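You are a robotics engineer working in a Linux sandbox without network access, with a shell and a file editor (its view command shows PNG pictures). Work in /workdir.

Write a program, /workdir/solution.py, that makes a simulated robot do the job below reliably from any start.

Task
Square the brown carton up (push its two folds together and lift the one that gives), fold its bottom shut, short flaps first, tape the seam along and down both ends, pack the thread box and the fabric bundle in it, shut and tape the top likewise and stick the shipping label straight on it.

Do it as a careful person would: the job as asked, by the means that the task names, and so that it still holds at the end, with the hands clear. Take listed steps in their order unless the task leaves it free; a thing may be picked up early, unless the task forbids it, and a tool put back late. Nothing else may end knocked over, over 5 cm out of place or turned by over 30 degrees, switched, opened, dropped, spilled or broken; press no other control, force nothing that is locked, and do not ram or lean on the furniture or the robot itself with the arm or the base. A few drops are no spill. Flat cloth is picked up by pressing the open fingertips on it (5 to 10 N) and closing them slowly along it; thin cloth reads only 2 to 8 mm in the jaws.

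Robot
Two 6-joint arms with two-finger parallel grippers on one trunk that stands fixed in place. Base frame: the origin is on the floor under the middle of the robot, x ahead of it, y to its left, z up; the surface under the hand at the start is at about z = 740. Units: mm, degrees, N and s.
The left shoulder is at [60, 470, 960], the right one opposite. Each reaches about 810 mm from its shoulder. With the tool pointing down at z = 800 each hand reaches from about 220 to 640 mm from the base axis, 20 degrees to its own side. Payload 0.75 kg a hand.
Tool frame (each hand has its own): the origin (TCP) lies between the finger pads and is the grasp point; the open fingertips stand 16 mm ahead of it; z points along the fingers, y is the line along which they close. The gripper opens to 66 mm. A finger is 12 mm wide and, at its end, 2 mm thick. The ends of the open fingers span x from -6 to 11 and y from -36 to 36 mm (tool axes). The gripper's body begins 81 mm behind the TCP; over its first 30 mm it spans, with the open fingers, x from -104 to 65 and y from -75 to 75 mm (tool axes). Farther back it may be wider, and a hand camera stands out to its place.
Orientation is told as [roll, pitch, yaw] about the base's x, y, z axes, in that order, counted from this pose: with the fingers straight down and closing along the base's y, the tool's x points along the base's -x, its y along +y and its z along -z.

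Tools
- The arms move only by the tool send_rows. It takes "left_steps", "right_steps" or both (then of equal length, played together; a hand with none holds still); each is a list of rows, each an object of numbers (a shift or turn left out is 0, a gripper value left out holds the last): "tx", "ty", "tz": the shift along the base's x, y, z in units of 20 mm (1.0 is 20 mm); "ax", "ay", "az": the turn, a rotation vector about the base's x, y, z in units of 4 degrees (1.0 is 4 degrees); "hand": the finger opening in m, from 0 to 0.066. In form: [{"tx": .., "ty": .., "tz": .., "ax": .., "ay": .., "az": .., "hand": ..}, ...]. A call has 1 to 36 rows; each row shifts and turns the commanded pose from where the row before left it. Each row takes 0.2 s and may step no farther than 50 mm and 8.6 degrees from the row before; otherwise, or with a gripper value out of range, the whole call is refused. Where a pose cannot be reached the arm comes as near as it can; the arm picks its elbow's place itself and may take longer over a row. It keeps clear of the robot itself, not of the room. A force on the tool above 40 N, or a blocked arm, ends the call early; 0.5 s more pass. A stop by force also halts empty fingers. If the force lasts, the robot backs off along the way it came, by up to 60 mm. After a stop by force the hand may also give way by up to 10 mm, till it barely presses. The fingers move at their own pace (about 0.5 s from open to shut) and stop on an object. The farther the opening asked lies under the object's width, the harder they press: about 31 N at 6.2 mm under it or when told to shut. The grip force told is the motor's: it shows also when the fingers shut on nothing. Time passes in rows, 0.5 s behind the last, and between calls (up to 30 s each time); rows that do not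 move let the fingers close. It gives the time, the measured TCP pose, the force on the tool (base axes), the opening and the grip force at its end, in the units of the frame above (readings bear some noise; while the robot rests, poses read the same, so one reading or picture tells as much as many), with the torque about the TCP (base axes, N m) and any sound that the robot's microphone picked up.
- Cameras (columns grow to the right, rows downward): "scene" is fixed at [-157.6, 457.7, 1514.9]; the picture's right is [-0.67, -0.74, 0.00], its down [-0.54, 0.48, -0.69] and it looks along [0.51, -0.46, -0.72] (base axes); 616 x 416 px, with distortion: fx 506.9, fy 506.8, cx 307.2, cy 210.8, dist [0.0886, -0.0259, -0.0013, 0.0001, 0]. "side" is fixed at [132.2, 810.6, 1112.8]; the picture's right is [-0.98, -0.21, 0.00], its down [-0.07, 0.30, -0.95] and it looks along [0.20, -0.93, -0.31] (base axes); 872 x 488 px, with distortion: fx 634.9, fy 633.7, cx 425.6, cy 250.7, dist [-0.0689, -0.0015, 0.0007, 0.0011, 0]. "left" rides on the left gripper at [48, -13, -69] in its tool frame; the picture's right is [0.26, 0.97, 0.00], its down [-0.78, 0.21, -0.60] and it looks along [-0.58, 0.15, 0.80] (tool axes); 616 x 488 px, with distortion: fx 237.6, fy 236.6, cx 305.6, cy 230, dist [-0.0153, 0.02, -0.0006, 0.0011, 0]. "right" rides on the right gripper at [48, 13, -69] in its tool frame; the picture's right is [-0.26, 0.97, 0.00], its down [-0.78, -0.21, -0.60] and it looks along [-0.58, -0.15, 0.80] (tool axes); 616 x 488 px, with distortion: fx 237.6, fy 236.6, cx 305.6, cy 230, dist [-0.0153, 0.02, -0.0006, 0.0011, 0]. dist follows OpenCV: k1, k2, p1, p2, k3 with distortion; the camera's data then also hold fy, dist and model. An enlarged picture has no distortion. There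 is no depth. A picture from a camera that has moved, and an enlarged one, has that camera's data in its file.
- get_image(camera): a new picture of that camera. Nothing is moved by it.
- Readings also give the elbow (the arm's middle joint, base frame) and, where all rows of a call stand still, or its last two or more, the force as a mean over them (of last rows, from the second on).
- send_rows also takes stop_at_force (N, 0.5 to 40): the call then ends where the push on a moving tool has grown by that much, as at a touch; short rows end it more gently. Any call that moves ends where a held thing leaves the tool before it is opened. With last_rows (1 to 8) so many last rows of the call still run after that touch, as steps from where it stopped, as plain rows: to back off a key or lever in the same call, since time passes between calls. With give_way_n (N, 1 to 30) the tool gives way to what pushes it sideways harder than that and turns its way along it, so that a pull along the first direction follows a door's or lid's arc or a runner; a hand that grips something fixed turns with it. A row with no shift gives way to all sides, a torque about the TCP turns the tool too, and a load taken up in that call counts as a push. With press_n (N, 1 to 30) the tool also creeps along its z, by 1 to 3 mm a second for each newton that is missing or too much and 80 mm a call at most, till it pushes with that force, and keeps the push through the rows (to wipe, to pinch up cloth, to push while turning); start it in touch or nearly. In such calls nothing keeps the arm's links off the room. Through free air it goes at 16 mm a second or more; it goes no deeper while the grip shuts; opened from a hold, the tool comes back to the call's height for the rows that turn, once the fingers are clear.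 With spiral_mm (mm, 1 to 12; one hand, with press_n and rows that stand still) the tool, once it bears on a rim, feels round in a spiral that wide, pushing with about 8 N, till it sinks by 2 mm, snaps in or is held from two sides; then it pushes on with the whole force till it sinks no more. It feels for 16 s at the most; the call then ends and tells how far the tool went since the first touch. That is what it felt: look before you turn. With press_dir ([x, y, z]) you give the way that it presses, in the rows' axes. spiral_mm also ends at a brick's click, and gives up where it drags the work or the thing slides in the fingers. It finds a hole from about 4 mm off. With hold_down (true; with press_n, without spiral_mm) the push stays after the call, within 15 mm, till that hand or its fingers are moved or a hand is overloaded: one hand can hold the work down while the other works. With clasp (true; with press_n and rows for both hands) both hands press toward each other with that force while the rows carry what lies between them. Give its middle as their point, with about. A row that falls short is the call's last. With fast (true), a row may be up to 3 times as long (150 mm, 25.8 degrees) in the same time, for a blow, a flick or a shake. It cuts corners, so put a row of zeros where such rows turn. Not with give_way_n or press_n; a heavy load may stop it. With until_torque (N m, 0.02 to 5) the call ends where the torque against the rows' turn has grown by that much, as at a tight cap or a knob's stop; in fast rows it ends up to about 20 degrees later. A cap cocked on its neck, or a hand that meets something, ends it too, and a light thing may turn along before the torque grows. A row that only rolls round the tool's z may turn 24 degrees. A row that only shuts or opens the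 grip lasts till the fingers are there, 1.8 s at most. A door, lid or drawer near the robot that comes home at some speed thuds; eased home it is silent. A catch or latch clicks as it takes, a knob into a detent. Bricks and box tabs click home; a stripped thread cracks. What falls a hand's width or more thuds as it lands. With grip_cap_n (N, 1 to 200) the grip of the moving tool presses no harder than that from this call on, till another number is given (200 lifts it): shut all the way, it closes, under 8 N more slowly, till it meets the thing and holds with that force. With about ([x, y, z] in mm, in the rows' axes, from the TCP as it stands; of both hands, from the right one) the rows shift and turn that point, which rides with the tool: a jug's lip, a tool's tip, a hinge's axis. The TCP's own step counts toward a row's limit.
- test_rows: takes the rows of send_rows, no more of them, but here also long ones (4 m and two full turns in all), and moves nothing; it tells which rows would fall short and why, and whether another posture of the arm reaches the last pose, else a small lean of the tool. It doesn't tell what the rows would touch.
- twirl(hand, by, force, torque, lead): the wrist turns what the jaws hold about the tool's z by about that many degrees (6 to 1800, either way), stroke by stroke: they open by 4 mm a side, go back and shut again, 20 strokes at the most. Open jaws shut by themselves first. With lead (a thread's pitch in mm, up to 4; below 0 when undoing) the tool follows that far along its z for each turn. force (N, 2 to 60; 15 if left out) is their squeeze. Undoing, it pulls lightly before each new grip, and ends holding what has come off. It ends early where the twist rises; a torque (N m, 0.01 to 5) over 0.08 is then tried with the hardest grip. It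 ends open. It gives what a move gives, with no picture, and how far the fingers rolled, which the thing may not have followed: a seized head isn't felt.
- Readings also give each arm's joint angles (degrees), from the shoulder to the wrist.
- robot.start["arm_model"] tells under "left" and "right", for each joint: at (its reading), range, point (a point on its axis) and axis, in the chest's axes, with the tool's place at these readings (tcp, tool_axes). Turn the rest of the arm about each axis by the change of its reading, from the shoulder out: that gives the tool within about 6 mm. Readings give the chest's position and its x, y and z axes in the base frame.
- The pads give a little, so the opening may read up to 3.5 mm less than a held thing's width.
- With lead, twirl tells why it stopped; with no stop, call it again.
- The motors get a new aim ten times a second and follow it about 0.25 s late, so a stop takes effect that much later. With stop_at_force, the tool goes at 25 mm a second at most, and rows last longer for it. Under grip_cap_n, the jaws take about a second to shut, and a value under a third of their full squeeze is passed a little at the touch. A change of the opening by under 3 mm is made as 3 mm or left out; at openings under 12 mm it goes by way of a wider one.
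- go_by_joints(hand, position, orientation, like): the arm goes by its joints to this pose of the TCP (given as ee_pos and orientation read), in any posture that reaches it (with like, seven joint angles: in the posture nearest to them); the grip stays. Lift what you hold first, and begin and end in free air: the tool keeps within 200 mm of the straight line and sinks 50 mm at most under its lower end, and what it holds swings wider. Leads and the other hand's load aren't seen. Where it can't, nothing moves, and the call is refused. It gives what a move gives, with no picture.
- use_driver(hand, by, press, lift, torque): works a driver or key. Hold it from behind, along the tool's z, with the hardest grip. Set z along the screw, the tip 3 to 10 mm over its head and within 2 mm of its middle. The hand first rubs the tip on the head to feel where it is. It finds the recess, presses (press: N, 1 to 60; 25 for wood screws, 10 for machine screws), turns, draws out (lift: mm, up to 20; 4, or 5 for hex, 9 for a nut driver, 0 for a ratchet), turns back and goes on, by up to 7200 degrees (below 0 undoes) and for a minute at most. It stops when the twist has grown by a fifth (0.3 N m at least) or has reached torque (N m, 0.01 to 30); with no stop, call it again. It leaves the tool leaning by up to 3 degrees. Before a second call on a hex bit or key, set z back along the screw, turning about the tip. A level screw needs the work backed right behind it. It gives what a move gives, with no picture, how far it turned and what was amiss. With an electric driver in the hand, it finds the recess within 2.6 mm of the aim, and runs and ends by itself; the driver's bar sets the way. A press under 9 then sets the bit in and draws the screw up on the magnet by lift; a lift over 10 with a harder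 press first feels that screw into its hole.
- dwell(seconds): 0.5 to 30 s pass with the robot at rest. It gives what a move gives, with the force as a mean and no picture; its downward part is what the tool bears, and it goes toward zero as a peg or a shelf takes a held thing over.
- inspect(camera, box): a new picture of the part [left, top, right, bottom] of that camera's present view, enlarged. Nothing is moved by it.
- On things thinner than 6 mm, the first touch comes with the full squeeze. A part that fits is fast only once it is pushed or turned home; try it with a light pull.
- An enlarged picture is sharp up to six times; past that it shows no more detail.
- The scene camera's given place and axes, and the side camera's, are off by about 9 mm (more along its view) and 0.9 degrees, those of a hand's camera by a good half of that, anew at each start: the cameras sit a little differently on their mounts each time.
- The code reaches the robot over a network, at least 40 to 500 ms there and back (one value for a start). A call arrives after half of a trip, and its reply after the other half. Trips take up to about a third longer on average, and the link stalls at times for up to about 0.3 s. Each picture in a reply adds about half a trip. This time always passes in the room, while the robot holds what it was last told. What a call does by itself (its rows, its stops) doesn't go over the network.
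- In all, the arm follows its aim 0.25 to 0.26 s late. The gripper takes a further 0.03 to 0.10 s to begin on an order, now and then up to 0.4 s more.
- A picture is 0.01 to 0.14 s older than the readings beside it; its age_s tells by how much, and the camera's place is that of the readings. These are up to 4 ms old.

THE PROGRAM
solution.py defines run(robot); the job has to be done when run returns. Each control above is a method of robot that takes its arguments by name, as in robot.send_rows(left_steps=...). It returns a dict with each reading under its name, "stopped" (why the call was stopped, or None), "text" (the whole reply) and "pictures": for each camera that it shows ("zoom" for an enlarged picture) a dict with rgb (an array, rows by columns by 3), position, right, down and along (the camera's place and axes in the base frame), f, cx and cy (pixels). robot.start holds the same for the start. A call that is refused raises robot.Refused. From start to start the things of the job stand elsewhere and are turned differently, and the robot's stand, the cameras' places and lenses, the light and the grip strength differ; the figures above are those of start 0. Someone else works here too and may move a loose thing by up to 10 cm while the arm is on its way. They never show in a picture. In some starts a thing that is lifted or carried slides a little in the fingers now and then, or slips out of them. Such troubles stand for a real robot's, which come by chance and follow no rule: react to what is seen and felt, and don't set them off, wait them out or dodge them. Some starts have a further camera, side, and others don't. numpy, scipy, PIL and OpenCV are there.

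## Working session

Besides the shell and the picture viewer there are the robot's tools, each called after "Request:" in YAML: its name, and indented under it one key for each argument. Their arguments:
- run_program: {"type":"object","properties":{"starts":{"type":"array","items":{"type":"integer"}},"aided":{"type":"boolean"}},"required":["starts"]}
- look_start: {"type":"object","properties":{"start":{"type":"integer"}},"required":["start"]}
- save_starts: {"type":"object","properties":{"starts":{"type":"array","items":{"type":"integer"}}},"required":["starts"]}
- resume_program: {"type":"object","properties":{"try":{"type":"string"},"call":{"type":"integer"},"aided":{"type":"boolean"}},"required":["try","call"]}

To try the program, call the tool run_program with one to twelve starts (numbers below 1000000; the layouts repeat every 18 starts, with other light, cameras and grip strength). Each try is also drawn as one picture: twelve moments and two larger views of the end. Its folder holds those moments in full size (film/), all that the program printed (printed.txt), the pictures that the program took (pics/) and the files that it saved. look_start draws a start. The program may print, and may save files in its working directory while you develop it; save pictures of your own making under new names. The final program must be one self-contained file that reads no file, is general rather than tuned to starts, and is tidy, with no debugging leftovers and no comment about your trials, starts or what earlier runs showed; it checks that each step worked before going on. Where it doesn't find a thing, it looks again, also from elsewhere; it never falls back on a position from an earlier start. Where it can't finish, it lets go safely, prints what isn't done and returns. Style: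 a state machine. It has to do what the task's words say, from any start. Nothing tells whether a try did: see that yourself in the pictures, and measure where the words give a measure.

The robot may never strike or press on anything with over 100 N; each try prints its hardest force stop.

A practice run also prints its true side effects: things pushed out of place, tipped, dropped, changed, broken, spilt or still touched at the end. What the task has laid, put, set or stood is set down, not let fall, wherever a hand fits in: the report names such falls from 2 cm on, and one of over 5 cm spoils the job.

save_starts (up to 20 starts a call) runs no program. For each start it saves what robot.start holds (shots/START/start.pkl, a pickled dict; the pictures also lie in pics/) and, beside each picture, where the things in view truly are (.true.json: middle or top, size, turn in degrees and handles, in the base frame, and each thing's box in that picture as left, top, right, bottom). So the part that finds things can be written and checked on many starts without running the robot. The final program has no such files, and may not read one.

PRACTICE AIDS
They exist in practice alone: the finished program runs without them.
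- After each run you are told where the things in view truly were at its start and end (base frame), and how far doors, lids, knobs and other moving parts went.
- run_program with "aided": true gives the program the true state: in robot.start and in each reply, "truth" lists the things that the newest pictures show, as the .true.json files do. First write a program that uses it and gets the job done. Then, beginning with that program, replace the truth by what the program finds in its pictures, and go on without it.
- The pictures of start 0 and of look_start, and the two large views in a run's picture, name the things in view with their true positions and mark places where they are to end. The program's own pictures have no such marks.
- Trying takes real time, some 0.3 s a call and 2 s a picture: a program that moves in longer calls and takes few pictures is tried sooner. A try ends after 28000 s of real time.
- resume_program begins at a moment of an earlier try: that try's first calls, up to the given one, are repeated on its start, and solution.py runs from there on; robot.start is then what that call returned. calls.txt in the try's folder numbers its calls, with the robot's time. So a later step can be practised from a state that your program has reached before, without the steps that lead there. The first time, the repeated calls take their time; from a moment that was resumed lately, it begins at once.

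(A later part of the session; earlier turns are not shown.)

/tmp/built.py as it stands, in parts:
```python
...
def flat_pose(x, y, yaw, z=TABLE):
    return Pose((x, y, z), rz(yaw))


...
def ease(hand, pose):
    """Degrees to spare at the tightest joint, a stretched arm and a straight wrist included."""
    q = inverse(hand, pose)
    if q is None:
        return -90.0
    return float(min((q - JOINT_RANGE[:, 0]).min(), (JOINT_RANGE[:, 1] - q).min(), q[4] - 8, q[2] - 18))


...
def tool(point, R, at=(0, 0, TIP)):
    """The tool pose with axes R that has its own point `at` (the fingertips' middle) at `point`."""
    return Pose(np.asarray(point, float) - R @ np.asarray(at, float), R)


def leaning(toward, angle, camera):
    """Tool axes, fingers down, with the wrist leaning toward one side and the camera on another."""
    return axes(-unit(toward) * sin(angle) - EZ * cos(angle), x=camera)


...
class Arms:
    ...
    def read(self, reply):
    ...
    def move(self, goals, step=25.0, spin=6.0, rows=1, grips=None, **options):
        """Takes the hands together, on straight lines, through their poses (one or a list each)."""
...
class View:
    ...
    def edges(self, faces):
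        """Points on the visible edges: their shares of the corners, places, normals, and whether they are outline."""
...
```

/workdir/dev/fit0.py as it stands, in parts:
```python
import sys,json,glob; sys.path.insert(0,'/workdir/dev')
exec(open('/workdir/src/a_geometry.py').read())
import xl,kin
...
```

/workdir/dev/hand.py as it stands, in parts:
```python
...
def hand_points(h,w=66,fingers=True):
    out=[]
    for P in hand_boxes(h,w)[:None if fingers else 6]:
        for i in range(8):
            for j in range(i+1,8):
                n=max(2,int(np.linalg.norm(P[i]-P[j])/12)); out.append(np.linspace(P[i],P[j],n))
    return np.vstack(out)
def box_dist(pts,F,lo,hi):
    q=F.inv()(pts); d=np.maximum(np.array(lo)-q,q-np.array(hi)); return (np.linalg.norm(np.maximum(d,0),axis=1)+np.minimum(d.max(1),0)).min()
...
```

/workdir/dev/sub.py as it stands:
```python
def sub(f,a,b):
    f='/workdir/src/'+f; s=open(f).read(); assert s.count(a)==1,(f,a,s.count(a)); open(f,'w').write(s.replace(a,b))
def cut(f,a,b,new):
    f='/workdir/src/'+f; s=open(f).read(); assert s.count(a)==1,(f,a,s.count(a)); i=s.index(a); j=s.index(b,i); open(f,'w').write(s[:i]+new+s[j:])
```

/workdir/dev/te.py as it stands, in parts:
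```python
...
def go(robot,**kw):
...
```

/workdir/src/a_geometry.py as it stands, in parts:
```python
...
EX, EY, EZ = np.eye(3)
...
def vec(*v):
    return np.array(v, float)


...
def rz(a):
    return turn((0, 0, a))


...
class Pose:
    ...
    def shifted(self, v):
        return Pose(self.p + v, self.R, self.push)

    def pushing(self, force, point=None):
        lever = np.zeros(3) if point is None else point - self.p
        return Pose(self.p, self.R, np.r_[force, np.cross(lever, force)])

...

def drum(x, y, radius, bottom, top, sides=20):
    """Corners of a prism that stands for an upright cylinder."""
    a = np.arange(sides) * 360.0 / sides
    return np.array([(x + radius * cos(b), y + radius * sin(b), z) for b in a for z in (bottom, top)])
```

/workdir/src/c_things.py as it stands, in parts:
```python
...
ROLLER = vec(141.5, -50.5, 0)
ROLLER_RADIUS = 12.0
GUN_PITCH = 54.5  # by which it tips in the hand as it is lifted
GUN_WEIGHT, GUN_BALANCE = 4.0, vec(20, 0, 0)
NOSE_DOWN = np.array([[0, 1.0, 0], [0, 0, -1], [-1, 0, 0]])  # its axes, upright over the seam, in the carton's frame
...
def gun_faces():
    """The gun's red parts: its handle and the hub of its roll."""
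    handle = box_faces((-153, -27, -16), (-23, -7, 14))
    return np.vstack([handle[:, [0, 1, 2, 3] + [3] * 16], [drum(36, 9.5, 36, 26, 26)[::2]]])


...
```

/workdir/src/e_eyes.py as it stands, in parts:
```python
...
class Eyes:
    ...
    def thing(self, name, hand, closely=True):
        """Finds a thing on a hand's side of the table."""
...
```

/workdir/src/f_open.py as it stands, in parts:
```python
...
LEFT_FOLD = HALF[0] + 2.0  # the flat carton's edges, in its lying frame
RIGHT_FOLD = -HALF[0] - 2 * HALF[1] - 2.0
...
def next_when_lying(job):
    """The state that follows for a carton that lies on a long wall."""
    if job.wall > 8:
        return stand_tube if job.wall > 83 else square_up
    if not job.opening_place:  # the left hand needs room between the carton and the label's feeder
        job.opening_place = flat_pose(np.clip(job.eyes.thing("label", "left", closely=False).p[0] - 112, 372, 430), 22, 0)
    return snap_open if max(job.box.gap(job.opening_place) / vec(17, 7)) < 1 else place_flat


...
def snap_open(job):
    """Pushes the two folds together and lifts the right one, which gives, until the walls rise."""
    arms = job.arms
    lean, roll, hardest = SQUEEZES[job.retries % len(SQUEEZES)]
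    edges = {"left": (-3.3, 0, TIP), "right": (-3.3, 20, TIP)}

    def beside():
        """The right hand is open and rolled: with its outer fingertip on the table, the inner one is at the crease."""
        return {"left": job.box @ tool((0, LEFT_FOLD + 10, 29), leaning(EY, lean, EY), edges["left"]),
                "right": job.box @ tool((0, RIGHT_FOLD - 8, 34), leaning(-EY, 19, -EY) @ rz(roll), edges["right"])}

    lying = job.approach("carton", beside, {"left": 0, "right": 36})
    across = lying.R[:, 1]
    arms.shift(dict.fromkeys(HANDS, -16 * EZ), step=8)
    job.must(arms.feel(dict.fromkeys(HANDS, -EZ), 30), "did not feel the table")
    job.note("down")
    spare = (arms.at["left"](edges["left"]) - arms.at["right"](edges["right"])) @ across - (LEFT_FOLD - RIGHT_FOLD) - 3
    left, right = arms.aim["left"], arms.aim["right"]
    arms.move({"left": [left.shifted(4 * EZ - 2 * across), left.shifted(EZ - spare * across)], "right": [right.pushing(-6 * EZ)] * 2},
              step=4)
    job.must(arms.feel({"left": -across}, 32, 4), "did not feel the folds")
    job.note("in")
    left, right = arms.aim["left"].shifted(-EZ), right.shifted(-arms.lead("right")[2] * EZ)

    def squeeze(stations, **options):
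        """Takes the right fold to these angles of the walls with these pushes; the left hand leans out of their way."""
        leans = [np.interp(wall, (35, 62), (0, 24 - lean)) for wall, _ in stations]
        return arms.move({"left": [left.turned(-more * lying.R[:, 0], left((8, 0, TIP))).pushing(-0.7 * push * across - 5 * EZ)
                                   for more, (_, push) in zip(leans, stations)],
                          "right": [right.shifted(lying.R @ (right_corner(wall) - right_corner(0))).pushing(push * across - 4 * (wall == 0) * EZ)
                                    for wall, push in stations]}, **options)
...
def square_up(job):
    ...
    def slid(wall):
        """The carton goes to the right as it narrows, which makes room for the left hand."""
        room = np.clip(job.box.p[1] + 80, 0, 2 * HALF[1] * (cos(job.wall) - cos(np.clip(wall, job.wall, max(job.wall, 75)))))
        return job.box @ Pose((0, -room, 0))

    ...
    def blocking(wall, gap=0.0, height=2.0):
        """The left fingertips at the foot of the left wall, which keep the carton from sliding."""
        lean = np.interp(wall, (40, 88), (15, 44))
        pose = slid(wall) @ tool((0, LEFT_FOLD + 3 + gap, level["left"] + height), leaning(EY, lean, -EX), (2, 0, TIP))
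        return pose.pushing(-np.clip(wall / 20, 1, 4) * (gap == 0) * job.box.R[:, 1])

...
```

```bash
cd /workdir; cat > /tmp/g.py <<'E'
exec(open('/workdir/dev/ex.py').read()); exec(open('/workdir/dev/hand.py').read())
G={0:(374,-366,10),1:(596,-310,0),2:(429,-340,0),3:(473,-332,-14),4:(452,-366,9),5:(453,-343,15),6:(554,-371,2),7:(582,-319,-1),8:(474,-366,10),13:(486,-335,11),14:(470,-341,11),15:(457,-315,1),16:(424,-366,10)}
LX={0:485,1:647,2:485,3:605,4:614,5:677,6:690,7:639,8:585,13:684,14:662,15:607,16:535}
def gdist(pts,g):
    P=flat_pose(*g,769); q=P.inv()(pts)
    d=np.c_[np.hypot(q[:,0]-36,q[:,1]-9.5)-54,q[:,2]-26]; roll=(np.linalg.norm(np.maximum(d,0),axis=1)+np.minimum(d.max(1),0)).min()
    return min(roll,box_dist(pts,P,(-153,-27,-16),(-23,-7,16)),box_dist(pts,P,(80,-62,-29),(153,30,25)))
for name,roll,gap,ox,oy,along in (('now',20,8,None,22,0),('mirror',-20,8,None,22,0),('mirror14',-20,14,None,22,0),('x385',20,14,385,22,0),('mirror14 x400',-20,14,400,22,0),('mirror14 x385',-20,14,385,22,0),('mirror14 along-15',-20,14,None,22,-15)):
    out=[];es=[]
    for l,g in G.items():
        box=flat_pose(np.clip(LX[l]-112,372,ox or 430),oy,0); e=(-3.3,20*np.sign(roll),TIP)
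        P=lambda z: box@tool((along,RIGHT_FOLD-gap,z),leaning(-EY,19,-EY)@rz(roll),e)
        out.append(f"{l}:{gdist(P(34)(hand_points('right',66)),g):.0f}/{gdist(P(8)(hand_points('right',36)),g):.0f}"); es.append(ease('right',P(8)))
    print(name,' '.join(out),'ease',round(min(es)))
E
python3 /tmp/g.py
```

```text
now 0:10/-3 1:27/15 2:0/-3 3:-4/-5 4:9/-3 5:-7/-16 6:55/42 7:32/17 8:9/-1 13:-4/-7 14:-4/-14 15:-17/-26 16:10/-3 ease 23
mirror 0:29/3 1:43/19 2:38/14 3:23/13 4:31/6 5:19/5 6:56/42 7:41/15 8:39/25 13:30/18 14:27/14 15:8/-0 16:29/3 ease 19
mirror14 0:29/3 1:43/20 2:35/13 3:20/9 4:31/5 5:14/6 6:52/36 7:41/15 8:39/24 13:27/15 14:22/10 15:6/-4 16:29/3 ease 19
x385 0:8/-3 1:23/11 2:-4/-3 3:16/17 4:10/8 5:-2/-3 6:65/52 7:27/16 8:23/26 13:20/26 14:10/12 15:-4/-1 16:4/-3 ease 23
mirror14 x400 0:29/3 1:56/43 2:35/13 3:14/7 4:44/32 5:28/18 6:55/40 7:50/32 8:55/41 13:41/18 14:38/20 15:22/14 16:31/6 ease 19
mirror14 x385 0:29/3 1:61/49 2:35/13 3:10/6 4:53/39 5:36/26 6:59/45 7:59/45 8:57/44 13:42/20 14:43/22 15:28/14 16:36/19 ease 19
mirror14 along-15 0:31/5 1:50/32 2:39/13 3:17/7 4:35/17 5:20/9 6:52/37 7:43/20 8:49/39 13:36/16 14:30/18 15:11/7 16:31/5 ease 18
```

```bash
cd /workdir; python3 - <<'E'
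exec(open('/workdir/dev/sub.py').read())
sub('c_things.py','''ROLLER_RADIUS = 12.0
''','''ROLLER_RADIUS = 12.0
HUB = vec(36, 9.5, 26)  # the top of the roll's red middle
''')
sub('c_things.py','[drum(36, 9.5, 36, 26, 26)[::2]]','[HUB + [36 * rz(angle) @ EX for angle in range(0, 360, 18)]]')
cut('a_geometry.py','''

def drum(''','''    return np.array([(x + radius''','')
s=open('src/a_geometry.py').read(); i=s.index('    return np.array([(x + radius'); open('src/a_geometry.py','w').write(s[:i])
sub('f_open.py','''    if not job.opening_place:  # the left hand needs room between the carton and the label's feeder
        job.opening_place = flat_pose(np.clip(job.eyes.thing("label", "left", closely=False).p[0] - 112, 372, 430), 22, 0)
''','''    if not job.opening_place:  # the hands beside the carton have to stay short of the label's feeder and of the roll of tape
        label, gun = job.eyes.thing("label", "left", closely=False), job.eyes.thing("tape gun", "right", closely=False)
        job.opening_place = flat_pose(np.clip(min(label.p[0] - 112, gun(HUB)[0] - 100), 372, 430), 22, 0)
''')
sub('f_open.py','"right": (-3.3, 20, TIP)}','"right": (-3.3, -20, TIP)}')
sub('f_open.py','tool((0, RIGHT_FOLD - 8, 34), leaning(-EY, 19, -EY) @ rz(roll), edges["right"])','tool((0, RIGHT_FOLD - 13, 34), leaning(-EY, 19, -EY) @ rz(-roll), edges["right"])')
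sub('f_open.py','tool((0, LEFT_FOLD + 10, 29)','tool((0, LEFT_FOLD + 12, 29)')
sub('f_open.py','''    arms.move({"left": [left.shifted(4 * EZ - 2 * across), left.shifted(EZ - spare * across)], "right": [right.pushing(-6 * EZ)] * 2},
              step=4)
''','''    arms.move({"left": [left.shifted(up * EZ - inward * across) for up, inward in ((4, 0), (1, 1), (0.5, 4), (0.5, spare))],
               "right": [right.pushing(-6 * EZ)] * 4}, step=4)
''')
sub('f_open.py','left, right = arms.aim["left"].shifted(-EZ), right','left, right = arms.aim["left"].shifted(-0.5 * EZ), right')
sub('f_open.py','''        lean = np.interp(wall, (40, 88), (15, 44))
        pose = slid(wall) @ tool((0, LEFT_FOLD + 3 + gap, level["left"] + height), leaning''','''        lean, lift = np.interp(wall, (40, 88), (15, 44)), np.interp(wall, (45, 70), (0, 4))
        pose = slid(wall) @ tool((0, LEFT_FOLD + 3 + gap, level["left"] + height + lift), leaning''')
E
tail -8 src/a_geometry.py; grep -n "drum" -r src dev | head; python3 - <<'E'
exec(open('/workdir/dev/ex.py').read())
print(gun_faces().shape, gun_faces()[-1][:3])
E
python3 dev/t4.py q 2>&1 | cut -c1-200 | tail -22
```

```text
def flat_pose(x, y, yaw, z=TABLE):
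    return Pose((x, y, z), rz(yaw))


def block(low, high):
    """The eight corners of a box."""
    return np.array([(x, y, z) for x in (low[0], high[0]) for y in (low[1], high[1])
                     for z in (low[2], high[2])], float)
(6, 20, 3) [[72.   9.5 26. ]
 [70.2 20.6 26. ]
 [65.1 30.7 26. ]]
Traceback (most recent call last):
  File "/workdir/dev/t4.py", line 11, in <module>
    step(end,x,y,-23,88,-22,-32,-5,-5); step(end,x,y,-23,88,-22,-32,76,76); step(end,x-80,y+50,-10,88,53,53,80,80); step(end,x+70,y+50,-3,88,53,53,80,80); step(end,x,y,-23,88,53,53,80,80);  j.put(end,
                                                                                                                    ~~~~^^^^^^^^^^^^^^^^^^^^^^^^^^^^^^^^^
  File "/workdir/dev/t4.py", line 6, in step
    for _ in range(n): s=dry(j,s,skip=skip,quiet=Q)
                         ~~~^^^^^^^^^^^^^^^^^^^^^^^
  File "<string>", line 44, in dry
  File "/workdir/src/g_shut.py", line 187, in shift_carton
    carry_carton(job, work_place(job.box.p[2]))
    ~~~~~~~~~~~~^^^^^^^^^^^^^^^^^^^^^^^^^^^^^^^
  File "/workdir/src/g_shut.py", line 176, in carry_carton
    box = job.approach("carton", lambda: {h: astride(h, job.box, 25).shifted(85 * EZ) for h in HANDS})
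  File "/workdir/src/z_run.py", line 86, in approach
    self.arms.travel(places(), dict.fromkeys(hands, WIDE))
    ~~~~~~~~~~~~~~~~^^^^^^^^^^^^^^^^^^^^^^^^^^^^^^^^^^^^^^
  File "/workdir/src/b_arms.py", line 288, in travel
    paths = {h: self.route(h, goal, margin) for h, goal in goals.items()}
                ~~~~~~~~~~^^^^^^^^^^^^^^^^^
  File "/workdir/src/b_arms.py", line 282, in route
    raise Trouble("the %s hand cannot get there" % hand)
Trouble: the right hand cannot get there
```

```bash
cd /workdir; sed -i 's/step(end,x+70,y+50,-3,88,53,53,80,80)/step(end,x+30,y+20,-3,88,53,53,80,80)/' dev/t4.py; python3 dev/t4.py q 2>&1 | cut -c1-200 | tail -12; cat > solution.py <<'E'
exec(open('/workdir/dev/ex.py').read())
def run(robot): go(robot,limit=4,seconds=300,until=(('stand_tube','bottom'),))
E
```

```text
take_gun -> line_up_gun t 21 ease {'r': (6, '^')}
line_up_gun -> tape_far_half t 10 ease {'r': (13, '^'), 'l': (29, '^')}
tape_far_half -> tape_near_half t 22 ease {'l': (29, '^'), 'r': (38, '^')}
tape_near_half -> leave_seam t 35 ease {'l': (20, '^'), 'r': (25, 'half')}
leave_seam -> return_gun t 6 ease {'l': (20, '^'), 'r': (44, '^')}
return_gun -> look_at_carton t 19 ease {'r': (5, '^')}
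take_label -> lift_label t 18 ease {'l': (31, '^')}
lift_label -> carry_label t 1 ease {'l': (30, '^')}
carry_label -> lay_label t 4 ease {'r': (41, '^'), 'l': (31, '^')}
lay_label -> look_at_carton t 19 ease {'l': (30, '^'), 'r': (30, 'label laid')}
wipe_label -> look_at_carton t 30 ease {'l': (20, '^'), 'r': (23, '^')}
None []
```

Request:
run_program:
  starts: [30,31,33,36,29,23]
  aided: true

```text
start 30: the program ran to its end; ended at 130 s after 69 calls; force stops 0; side effects: none; picture: runs/089_start30/film.png
truly, at the start (base frame, mm): brown carton middle [411.0, 19.0, 742.0], turned -87.0 degrees; thread box middle [359.0, 307.0, 762.0], turned -58.0 degrees; brown carton inside top [366.0, 17.0, 818.0], turned -87.0 degrees; fabric bundle middle [584.0, -406.0, 759.0], turned -94.0 degrees; shipping label middle [485.0, 275.0, 815.0], turned -90.0 degrees; brown carton back bottom flap middle [329.0, -135.0, 751.0], turned to 0.0 degrees (shut 90.0, open 0.0); brown carton back wall middle [418.0, -130.0, 751.0], turned to 178.0 degrees (shut 90.0, open 0.0); brown carton left bottom flap middle [325.0, 45.0, 748.0], turned to 0.0 degrees (shut 90.0, open 0.0); brown carton left wall middle [409.0, 49.0, 748.0], turned to 2.0 degrees (shut 90.0, open 0.0); brown carton front bottom flap middle [322.0, 15.0, 742.0], turned to 0.0 degrees (shut 90.0, open 0.0); brown carton back top flap middle [507.0, -126.0, 751.0], turned to 0.0 degrees (shut 90.0, open 0.0); label feeder middle [511.0, 275.0, 777.0], turned -90.0 degrees; brown carton left top flap middle [494.0, 53.0, 748.0], turned to 0.0 degrees (shut 90.0, open 0.0); brown carton front top flap middle [500.0, 23.0, 742.0], turned to 0.0 degrees (shut 90.0, open 0.0);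 red tape gun middle [374.0, -366.0, 769.0], turned 10.0 degrees; leaflet middle [704.0, -65.0, 873.0], turned -90.0 degrees
truly, at the end (base frame, mm): brown carton middle [378.0, -76.0, 742.0], turned -89.0 degrees; thread box middle [359.0, 307.0, 762.0], turned -58.0 degrees; brown carton inside top [333.0, -77.0, 818.0], turned -89.0 degrees; fabric bundle middle [584.0, -406.0, 759.0], turned -94.0 degrees; shipping label middle [485.0, 275.0, 815.0], turned -90.0 degrees; brown carton back bottom flap middle [289.0, -80.0, 895.0], turned to 0.0 degrees (shut 90.0, open 0.0); brown carton back wall middle [378.0, -78.0, 895.0], turned to 90.9 degrees (shut 90.0, open 0.0); brown carton back top flap middle [467.0, -76.0, 895.0], turned to 0.0 degrees (shut 90.0, open 0.0); brown carton right bottom flap middle [295.0, -186.0, 818.0], turned to -0.0 degrees (shut 90.0, open 0.0); brown carton left bottom flap middle [291.0, 28.0, 819.0], turned to 0.0 degrees (shut 90.0, open 0.0); brown carton right wall middle [380.0, -184.0, 819.0], turned to 89.1 degrees (shut 90.0, open 0.0); brown carton left wall middle [376.0, 30.0, 819.0], turned to 89.1 degrees (shut 90.0, open 0.0); brown carton right top flap middle [465.0, -182.0, 818.0], turned to -0.0 degrees (shut 90.0, open 0.0); brown carton left top flap middle [460.0, 32.0, 819.0], turned to 0.0 degrees (shut 90.0, open 0.0); brown carton front bottom flap middle [289.0, -78.0, 742.0], turned to 0.1 degrees (shut 90.0, open 0.0); brown carton front top flap middle [467.0, -74.0, 742.0], turned to 0.3 degrees (shut 90.0, open 0.0)
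truly, parts that move: brown carton back bottom flap turns from 90 (shut) to 0 (open) degrees: 0 at the start, 0 to 0 on the way, 0 at the end; brown carton back wall turns from 90 (shut) to 0 (open) degrees: 178 at the start, 45 to 178 on the way, 90.9 at the end; brown carton left bottom flap turns from 90 (shut) to 0 (open) degrees: 0 at the start, 0 to 0 on the way, 0 at the end; brown carton left wall turns from 90 (shut) to 0 (open) degrees: 2 at the start, 2 to 135 on the way, 89.1 at the end; brown carton front bottom flap turns from 90 (shut) to 0 (open) degrees: 0 at the start, 0 to 0.1 on the way, 0.1 at the end; brown carton back top flap turns from 90 (shut) to 0 (open) degrees: 0 at the start, 0 to 0 on the way, 0 at the end; brown carton left top flap turns from 90 (shut) to 0 (open) degrees: 0 at the start, 0 to 0 on the way, 0 at the end; brown carton front top flap turns from 90 (shut) to 0 (open) degrees: 0 at the start, 0 to 0.3 on the way, 0.3 at the end

start 31: the program ran to its end; ended at 110 s after 67 calls; force stops 0; side effects: none; picture: runs/089_start31/film.png
truly, at the start (base frame, mm): brown carton middle [445.0, 40.0, 742.0], turned -90.0 degrees; thread box middle [456.0, 277.0, 762.0], turned -112.0 degrees; brown carton inside top [400.0, 40.0, 818.0], turned -90.0 degrees; fabric bundle middle [491.0, -500.0, 759.0], turned -10.0 degrees; shipping label middle [684.0, 237.0, 815.0], turned -88.0 degrees; brown carton left wall middle [445.0, 70.0, 748.0], turned to 2.0 degrees (shut 90.0, open 0.0); brown carton left bottom flap middle [360.0, 70.0, 748.0], turned to 0.0 degrees (shut 90.0, open 0.0); brown carton left top flap middle [530.0, 70.0, 748.0], turned to 0.0 degrees (shut 90.0, open 0.0);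 brown carton back bottom flap middle [355.0, -110.0, 751.0], turned to 0.0 degrees (shut 90.0, open 0.0); brown carton front bottom flap middle [356.0, 40.0, 742.0], turned to 0.0 degrees (shut 90.0, open 0.0); brown carton right bottom flap middle [359.0, -140.0, 744.0], turned to -0.0 degrees (shut 90.0, open 0.0); brown carton back wall middle [444.0, -110.0, 751.0], turned to 178.0 degrees (shut 90.0, open 0.0); brown carton front top flap middle [534.0, 39.0, 742.0], turned to 0.0 degrees (shut 90.0, open 0.0); label feeder middle [710.0, 238.0, 777.0], turned -88.0 degrees; brown carton back top flap middle [533.0, -111.0, 751.0], turned to 0.0 degrees (shut 90.0, open 0.0); red tape gun middle [486.0, -335.0, 769.0], turned 11.0 degrees
truly, at the end (base frame, mm): brown carton middle [425.0, -77.0, 742.0], turned -88.0 degrees; thread box middle [456.0, 277.0, 762.0], turned -112.0 degrees; brown carton inside top [380.0, -78.0, 818.0], turned -88.0 degrees; fabric bundle middle [491.0, -500.0, 759.0], turned -10.0 degrees; shipping label middle [684.0, 237.0, 815.0], turned -88.0 degrees; brown carton back bottom flap middle [336.0, -82.0, 895.0], turned to 0.0 degrees (shut 90.0, open 0.0); brown carton back wall middle [425.0, -80.0, 895.0], turned to 91.3 degrees (shut 90.0, open 0.0); brown carton right bottom flap middle [343.0, -188.0, 818.0], turned to 0.0 degrees (shut 90.0, open 0.0); brown carton left bottom flap middle [337.0, 26.0, 819.0], turned to 0.0 degrees (shut 90.0, open 0.0); brown carton back top flap middle [514.0, -78.0, 895.0], turned to 0.0 degrees (shut 90.0, open 0.0); brown carton right wall middle [428.0, -185.0, 819.0], turned to 88.7 degrees (shut 90.0, open 0.0); brown carton left wall middle [422.0, 28.0, 819.0], turned to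 88.7 degrees (shut 90.0, open 0.0); brown carton right top flap middle [513.0, -183.0, 818.0], turned to -0.0 degrees (shut 90.0, open 0.0); brown carton left top flap middle [507.0, 31.0, 819.0], turned to 0.0 degrees (shut 90.0, open 0.0); brown carton front bottom flap middle [336.0, -79.0, 742.0], turned to 0.1 degrees (shut 90.0, open 0.0)
truly, parts that move: brown carton left wall turns from 90 (shut) to 0 (open) degrees: 2 at the start, 2 to 135 on the way, 88.7 at the end; brown carton left bottom flap turns from 90 (shut) to 0 (open) degrees: 0 at the start, 0 to 0 on the way, 0 at the end; brown carton left top flap turns from 90 (shut) to 0 (open) degrees: 0 at the start, 0 to 0 on the way, 0 at the end; brown carton back bottom flap turns from 90 (shut) to 0 (open) degrees: 0 at the start, 0 to 0 on the way, 0 at the end; brown carton front bottom flap turns from 90 (shut) to 0 (open) degrees: 0 at the start, 0 to 0.1 on the way, 0.1 at the end; brown carton right bottom flap turns from 90 (shut) to 0 (open) degrees: -0 at the start, -0 to -0 on the way, 0 at the end; brown carton back wall turns from 90 (shut) to 0 (open) degrees: 178 at the start, 45 to 178 on the way, 91.3 at the end; brown carton front top flap turns from 90 (shut) to 0 (open) degrees: 0 at the start, 0 to 0.2 on the way, 0.2 at the end

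start 33: the program ran to its end; ended at 135 s after 75 calls; force stops 0; side effects: none; picture: runs/089_start33/film.png
truly, at the start (base frame, mm): brown carton middle [432.0, 51.0, 742.0], turned -117.0 degrees; thread box middle [324.0, 261.0, 762.0], turned -130.0 degrees; brown carton inside top [392.0, 71.0, 818.0], turned -117.0 degrees; fabric bundle middle [543.0, -447.0, 759.0], turned 0.0 degrees; shipping label middle [607.0, 291.0, 815.0], turned -71.0 degrees; brown carton back wall middle [364.0, -83.0, 751.0], turned to 178.0 degrees (shut 90.0, open 0.0); brown carton back bottom flap middle [285.0, -44.0, 751.0], turned to 0.0 degrees (shut 90.0, open 0.0); brown carton right wall middle [351.0, -110.0, 744.0], turned to 2.0 degrees (shut 90.0, open 0.0); brown carton right bottom flap middle [275.0, -72.0, 744.0], turned to -0.0 degrees (shut 90.0, open 0.0); brown carton back top flap middle [444.0, -123.0, 751.0], turned to 0.0 degrees (shut 90.0, open 0.0); brown carton right top flap middle [427.0, -148.0, 744.0], turned to -0.0 degrees (shut 90.0, open 0.0); brown carton front bottom flap middle [352.0, 91.0, 742.0], turned to 0.0 degrees (shut 90.0, open 0.0); brown carton left wall middle [445.0, 78.0, 748.0], turned to 2.0 degrees (shut 90.0, open 0.0); brown carton left bottom flap middle [369.0, 116.0, 748.0], turned to 0.0 degrees (shut 90.0, open 0.0); brown carton front top flap middle [511.0, 11.0, 742.0], turned to 0.0 degrees (shut 90.0, open 0.0); brown carton left top flap middle [521.0, 40.0, 748.0], turned to 0.0 degrees (shut 90.0, open 0.0)
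truly, at the end (base frame, mm): brown carton middle [392.0, -78.0, 742.0], turned -92.0 degrees; thread box middle [324.0, 261.0, 762.0], turned -130.0 degrees; brown carton inside top [348.0, -76.0, 818.0], turned -92.0 degrees; fabric bundle middle [543.0, -447.0, 759.0], turned 0.0 degrees; shipping label middle [607.0, 291.0, 815.0], turned -71.0 degrees; brown carton back bottom flap middle [304.0, -76.0, 895.0], turned to 0.0 degrees (shut 90.0, open 0.0); brown carton back wall middle [392.0, -80.0, 895.0], turned to 90.8 degrees (shut 90.0, open 0.0); brown carton right bottom flap middle [303.0, -182.0, 818.0], turned to 0.0 degrees (shut 90.0, open 0.0); brown carton back top flap middle [481.0, -84.0, 895.0], turned to 0.0 degrees (shut 90.0, open 0.0); brown carton left bottom flap middle [312.0, 31.0, 819.0], turned to 0.0 degrees (shut 90.0, open 0.0); brown carton right wall middle [388.0, -186.0, 819.0], turned to 89.2 degrees (shut 90.0, open 0.0); brown carton left wall middle [397.0, 28.0, 819.0], turned to 89.2 degrees (shut 90.0, open 0.0); brown carton right top flap middle [473.0, -190.0, 818.0], turned to -0.0 degrees (shut 90.0, open 0.0); brown carton left top flap middle [482.0, 24.0, 819.0], turned to 0.0 degrees (shut 90.0, open 0.0); brown carton front bottom flap middle [304.0, -75.0, 742.0], turned to 0.1 degrees (shut 90.0, open 0.0); brown carton front top flap middle [481.0, -82.0, 742.0], turned to 0.2 degrees (shut 90.0, open 0.0)
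truly, parts that move: brown carton back wall turns from 90 (shut) to 0 (open) degrees: 178 at the start, 45 to 178 on the way, 90.8 at the end; brown carton back bottom flap turns from 90 (shut) to 0 (open) degrees: 0 at the start, 0 to 0 on the way, 0 at the end; brown carton right wall turns from 90 (shut) to 0 (open) degrees: 2 at the start, 2 to 135 on the way, 89.2 at the end; brown carton right bottom flap turns from 90 (shut) to 0 (open) degrees: -0 at the start, -0 to -0 on the way, 0 at the end; brown carton back top flap turns from 90 (shut) to 0 (open) degrees: 0 at the start, 0 to 0 on the way, 0 at the end; brown carton right top flap turns from 90 (shut) to 0 (open) degrees: -0 at the start, -0 to -0 on the way, -0 at the end; brown carton front bottom flap turns from 90 (shut) to 0 (open) degrees: 0 at the start, 0 to 0.1 on the way, 0.1 at the end; brown carton left wall turns from 90 (shut) to 0 (open) degrees: 2 at the start, 2 to 135 on the way, 89.2 at the end

start 36: the program ran to its end; ended at 148 s after 71 calls; force stops 0; side effects: none; picture: runs/089_start36/film.png
truly, at the start (base frame, mm): brown carton middle [345.0, 10.0, 742.0], turned -90.0 degrees; thread box middle [261.0, 295.0, 762.0], turned -78.0 degrees; brown carton inside top [300.0, 10.0, 818.0], turned -90.0 degrees; fabric bundle middle [465.0, -490.0, 759.0], turned 2.0 degrees; shipping label middle [485.0, 275.0, 815.0], turned -90.0 degrees; brown carton back wall middle [345.0, -140.0, 751.0], turned to 178.0 degrees (shut 90.0, open 0.0); brown carton back bottom flap middle [256.0, -140.0, 751.0], turned to 0.0 degrees (shut 90.0, open 0.0); label feeder middle [511.0, 275.0, 777.0], turned -90.0 degrees; brown carton back top flap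 middle [434.0, -140.0, 751.0], turned to 0.0 degrees (shut 90.0, open 0.0); brown carton left wall middle [345.0, 40.0, 748.0], turned to 2.0 degrees (shut 90.0, open 0.0); brown carton left top flap middle [430.0, 40.0, 748.0], turned to 0.0 degrees (shut 90.0, open 0.0); brown carton left bottom flap middle [260.0, 40.0, 748.0], turned to 0.0 degrees (shut 90.0, open 0.0); brown carton front bottom flap middle [256.0, 10.0, 742.0], turned to 0.0 degrees (shut 90.0, open 0.0); brown carton front top flap middle [434.0, 10.0, 742.0], turned to 0.0 degrees (shut 90.0, open 0.0); red tape gun middle [374.0, -366.0, 769.0], turned 10.0 degrees; leaflet middle [704.0, -65.0, 873.0], turned -90.0 degrees
truly, at the end (base frame, mm): brown carton middle [370.0, -74.0, 742.0], turned -89.0 degrees; thread box middle [261.0, 295.0, 762.0], turned -78.0 degrees; brown carton inside top [325.0, -75.0, 818.0], turned -89.0 degrees; fabric bundle middle [465.0, -490.0, 759.0], turned 2.0 degrees; shipping label middle [485.0, 275.0, 815.0], turned -90.0 degrees; brown carton back bottom flap middle [281.0, -77.0, 895.0], turned to 0.0 degrees (shut 90.0, open 0.0); brown carton back wall middle [370.0, -75.0, 895.0], turned to 90.4 degrees (shut 90.0, open 0.0); brown carton back top flap middle [459.0, -72.0, 895.0], turned to 0.0 degrees (shut 90.0, open 0.0); brown carton right bottom flap middle [288.0, -183.0, 818.0], turned to 0.0 degrees (shut 90.0, open 0.0); brown carton left bottom flap middle [282.0, 31.0, 819.0], turned to 0.0 degrees (shut 90.0, open 0.0); brown carton right wall middle [373.0, -181.0, 819.0], turned to 89.6 degrees (shut 90.0, open 0.0); brown carton left wall middle [367.0, 33.0, 819.0], turned to 89.6 degrees (shut 90.0, open 0.0); brown carton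 left top flap middle [452.0, 35.0, 819.0], turned to 0.0 degrees (shut 90.0, open 0.0); brown carton right top flap middle [458.0, -179.0, 818.0], turned to 0.0 degrees (shut 90.0, open 0.0); brown carton front bottom flap middle [281.0, -76.0, 742.0], turned to 0.1 degrees (shut 90.0, open 0.0); brown carton front top flap middle [459.0, -72.0, 742.0], turned to 0.1 degrees (shut 90.0, open 0.0)
truly, parts that move: brown carton back wall turns from 90 (shut) to 0 (open) degrees: 178 at the start, 45 to 178 on the way, 90.4 at the end; brown carton back bottom flap turns from 90 (shut) to 0 (open) degrees: 0 at the start, 0 to 0 on the way, 0 at the end; brown carton back top flap turns from 90 (shut) to 0 (open) degrees: 0 at the start, 0 to 0 on the way, 0 at the end; brown carton left wall turns from 90 (shut) to 0 (open) degrees: 2 at the start, 2 to 135 on the way, 89.6 at the end; brown carton left top flap turns from 90 (shut) to 0 (open) degrees: 0 at the start, 0 to 0 on the way, 0 at the end; brown carton left bottom flap turns from 90 (shut) to 0 (open) degrees: 0 at the start, 0 to 0 on the way, 0 at the end; brown carton front bottom flap turns from 90 (shut) to 0 (open) degrees: 0 at the start, 0 to 0.1 on the way, 0.1 at the end; brown carton front top flap turns from 90 (shut) to 0 (open) degrees: 0 at the start, 0 to 0.1 on the way, 0.1 at the end

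start 29: the program ran to its end; ended at 119 s after 71 calls; force stops 0; side effects: none; picture: runs/089_start29/film.png
truly, at the start (base frame, mm): thread box middle [363.0, 278.0, 762.0], turned -160.0 degrees; brown carton inside top [473.0, 73.0, 818.0], turned -173.0 degrees; fabric bundle middle [465.0, -490.0, 759.0], turned 2.0 degrees; shipping label middle [485.0, 275.0, 815.0], turned -90.0 degrees; brown carton back top flap middle [340.0, -77.0, 751.0], turned to 0.0 degrees (shut 90.0, open 0.0); brown carton right top flap middle [309.0, -77.0, 744.0], turned to -0.0 degrees (shut 90.0, open 0.0); brown carton back bottom flap middle [319.0, 99.0, 751.0], turned to 0.0 degrees (shut 90.0, open 0.0); brown carton back wall middle [329.0, 11.0, 751.0], turned to 178.0 degrees (shut 90.0, open 0.0); label feeder middle [511.0, 275.0, 777.0], turned -90.0 degrees; brown carton front bottom flap middle [468.0, 117.0, 742.0], turned to 0.0 degrees (shut 90.0, open 0.0); brown carton right wall middle [299.0, 8.0, 744.0], turned to 2.0 degrees (shut 90.0, open 0.0); brown carton left bottom flap middle [498.0, 117.0, 748.0], turned to 0.0 degrees (shut 90.0, open 0.0); brown carton front top flap middle [489.0, -59.0, 742.0], turned to 0.0 degrees (shut 90.0, open 0.0); brown carton left top flap middle [518.0, -52.0, 748.0], turned to 0.0 degrees (shut 90.0, open 0.0); brown carton left wall middle [508.0, 32.0, 748.0], turned to 2.0 degrees (shut 90.0, open 0.0); red tape gun middle [374.0, -366.0, 769.0], turned 10.0 degrees
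truly, at the end (base frame, mm): brown carton middle [360.0, -74.0, 742.0], turned -93.0 degrees; thread box middle [363.0, 278.0, 762.0], turned -160.0 degrees; brown carton inside top [315.0, -72.0, 818.0], turned -93.0 degrees; fabric bundle middle [465.0, -490.0, 759.0], turned 2.0 degrees; shipping label middle [485.0, 275.0, 815.0], turned -90.0 degrees; brown carton back bottom flap middle [271.0, -73.0, 895.0], turned to 0.0 degrees (shut 90.0, open 0.0); brown carton back wall middle [360.0, -77.0, 895.0], turned to 91.3 degrees (shut 90.0, open 0.0); brown carton back top flap middle [449.0, -82.0, 895.0], turned to 0.0 degrees (shut 90.0, open 0.0); brown carton right bottom flap middle [270.0, -178.0, 818.0], turned to 0.1 degrees (shut 90.0, open 0.0); brown carton left bottom flap middle [280.0, 35.0, 819.0], turned to 0.0 degrees (shut 90.0, open 0.0); brown carton right wall middle [355.0, -182.0, 819.0], turned to 88.7 degrees (shut 90.0, open 0.0); brown carton left wall middle [365.0, 31.0, 819.0], turned to 88.7 degrees (shut 90.0, open 0.0); brown carton right top flap middle [440.0, -186.0, 818.0], turned to 0.1 degrees (shut 90.0, open 0.0); brown carton left top flap middle [450.0, 27.0, 819.0], turned to 0.0 degrees (shut 90.0, open 0.0); brown carton front bottom flap middle [271.0, -70.0, 742.0], turned to 0.2 degrees (shut 90.0, open 0.0); brown carton front top flap middle [449.0, -78.0, 742.0], turned to 0.2 degrees (shut 90.0, open 0.0)
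truly, parts that move: brown carton back top flap turns from 90 (shut) to 0 (open) degrees: 0 at the start, 0 to 0 on the way, 0 at the end; brown carton right top flap turns from 90 (shut) to 0 (open) degrees: -0 at the start, -0 to 0.1 on the way, 0.1 at the end; brown carton back bottom flap turns from 90 (shut) to 0 (open) degrees: 0 at the start, 0 to 0 on the way, 0 at the end; brown carton back wall turns from 90 (shut) to 0 (open) degrees: 178 at the start, 45 to 178 on the way, 91.3 at the end; brown carton front bottom flap turns from 90 (shut) to 0 (open) degrees: 0 at the start, 0 to 0.2 on the way, 0.2 at the end; brown carton right wall turns from 90 (shut) to 0 (open) degrees: 2 at the start, 2 to 135 on the way, 88.7 at the end; brown carton left bottom flap turns from 90 (shut) to 0 (open) degrees: 0 at the start, 0 to 0 on the way, 0 at the end; brown carton front top flap turns from 90 (shut) to 0 (open) degrees: 0 at the start, 0 to 0.2 on the way, 0.2 at the end

start 23: the program ran to its end; ended at 127 s after 70 calls; force stops 0; side effects: none; picture: runs/089_start23/film.png
truly, at the start (base frame, mm): brown carton middle [397.0, 39.0, 742.0], turned -74.0 degrees; thread box middle [403.0, 295.0, 762.0], turned -28.0 degrees; brown carton inside top [354.0, 27.0, 818.0], turned -74.0 degrees; fabric bundle middle [568.0, -511.0, 759.0], turned -1.0 degrees; shipping label middle [677.0, 245.0, 815.0], turned -60.0 degrees; brown carton back bottom flap middle [352.0, -129.0, 751.0], turned to 0.0 degrees (shut 90.0, open 0.0); brown carton right bottom flap middle [363.0, -157.0, 744.0], turned to -0.0 degrees (shut 90.0, open 0.0); brown carton back wall middle [437.0, -106.0, 751.0], turned to 178.0 degrees (shut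 90.0, open 0.0); brown carton right wall middle [445.0, -135.0, 744.0], turned to 2.0 degrees (shut 90.0, open 0.0); brown carton left wall middle [389.0, 68.0, 748.0], turned to 2.0 degrees (shut 90.0, open 0.0); brown carton left bottom flap middle [307.0, 45.0, 748.0], turned to 0.0 degrees (shut 90.0, open 0.0); brown carton front bottom flap middle [311.0, 15.0, 742.0], turned to 0.0 degrees (shut 90.0, open 0.0); brown carton back top flap middle [523.0, -82.0, 751.0], turned to 0.0 degrees (shut 90.0, open 0.0); brown carton left top flap middle [470.0, 91.0, 748.0], turned to 0.0 degrees (shut 90.0, open 0.0); brown carton right top flap middle [527.0, -112.0, 744.0], turned to -0.0 degrees (shut 90.0, open 0.0); red tape gun middle [453.0, -343.0, 769.0], turned 15.0 degrees
truly, at the end (base frame, mm): brown carton middle [400.0, -84.0, 742.0], turned -88.0 degrees; thread box middle [403.0, 295.0, 762.0], turned -28.0 degrees; brown carton inside top [355.0, -86.0, 818.0], turned -88.0 degrees; fabric bundle middle [568.0, -511.0, 759.0], turned -1.0 degrees; shipping label middle [677.0, 245.0, 815.0], turned -60.0 degrees; brown carton back bottom flap middle [311.0, -89.0, 895.0], turned to 0.0 degrees (shut 90.0, open 0.0); brown carton back wall middle [400.0, -86.0, 895.0], turned to 90.8 degrees (shut 90.0, open 0.0); brown carton back top flap middle [489.0, -83.0, 895.0], turned to 0.0 degrees (shut 90.0, open 0.0); brown carton right bottom flap middle [319.0, -195.0, 818.0], turned to 0.0 degrees (shut 90.0, open 0.0); brown carton left bottom flap middle [311.0, 19.0, 819.0], turned to 0.0 degrees (shut 90.0, open 0.0); brown carton right wall middle [404.0, -192.0, 819.0], turned to 89.2 degrees (shut 90.0, open 0.0); brown carton left wall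 middle [396.0, 22.0, 819.0], turned to 89.2 degrees (shut 90.0, open 0.0); brown carton right top flap middle [489.0, -189.0, 818.0], turned to -0.0 degrees (shut 90.0, open 0.0); brown carton left top flap middle [481.0, 25.0, 819.0], turned to 0.0 degrees (shut 90.0, open 0.0); brown carton front bottom flap middle [311.0, -87.0, 742.0], turned to 0.1 degrees (shut 90.0, open 0.0)
truly, parts that move: brown carton back bottom flap turns from 90 (shut) to 0 (open) degrees: 0 at the start, 0 to 0 on the way, 0 at the end; brown carton right bottom flap turns from 90 (shut) to 0 (open) degrees: -0 at the start, -0 to -0 on the way, 0 at the end; brown carton back wall turns from 90 (shut) to 0 (open) degrees: 178 at the start, 45 to 178 on the way, 90.8 at the end; brown carton right wall turns from 90 (shut) to 0 (open) degrees: 2 at the start, 2 to 135 on the way, 89.2 at the end; brown carton left wall turns from 90 (shut) to 0 (open) degrees: 2 at the start, 2 to 135 on the way, 89.2 at the end; brown carton left bottom flap turns from 90 (shut) to 0 (open) degrees: 0 at the start, 0 to 0 on the way, 0 at the end; brown carton front bottom flap turns from 90 (shut) to 0 (open) degrees: 0 at the start, 0 to 0.1 on the way, 0.1 at the end; brown carton back top flap turns from 90 (shut) to 0 (open) degrees: 0 at the start, 0 to 0 on the way, 0 at the end
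```

```bash
cd /workdir && ls && wc -l src/*.py && cat dev/build.py && cat dev/head.txt && ls runs | tail -20
```

```text
dev
pics
runs
shots
solution.py
src
src_082
src_before_vision
start0
tl.py
   130 src/a_geometry.py
   322 src/b_arms.py
   118 src/c_things.py
   256 src/d_view.py
   167 src/e_eyes.py
   144 src/f_open.py
   201 src/g_shut.py
   298 src/h_tape.py
   147 src/i_pack.py
   117 src/j_label.py
   114 src/z_run.py
  2014 total
"""src/*.py -> one file without the dev notes"""
import glob,re,sys,ast
HEAD=open('/workdir/dev/head.txt').read()
parts=[]
for f in sorted(glob.glob('/workdir/src/*.py')):
    L=[l for l in open(f).read().rstrip('\n').split('\n') if not re.match(r'\s*(job|self)\.note\(|\s*self\.rgb = rgb|\s*self\.tints = ',l)]
    parts.append('\n'.join(L))
src=HEAD+'\n\n\n'.join(parts)+'\n'
ast.parse(src); assert 'note(' not in src
open(sys.argv[1] if len(sys.argv)>1 else '/workdir/solution.py','w').write(src)
print(len(src.split('\n')),'lines; longest',max(map(len,src.split('\n'))))
"""Squares a flat carton up, tapes its bottom, packs it, tapes its top and labels it.

A state machine: every state is a function that does one step and returns the next state. After each step,
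look_at_carton sees how far the job has got and picks the step that follows, so one that failed is done again.
Things are found by fitting their faces to the hand cameras' pictures, which also calibrates the soft arms.
Units are mm, degrees and N.
"""

084_start22
084_start26
084_start27
084_start28
084_start36
085_start26
086_start26
087_start26
088_start29
088_start30
088_start31
088_start33
088_start34
088_start36
089_start23
089_start29
089_start30
089_start31
089_start33
089_start36
```

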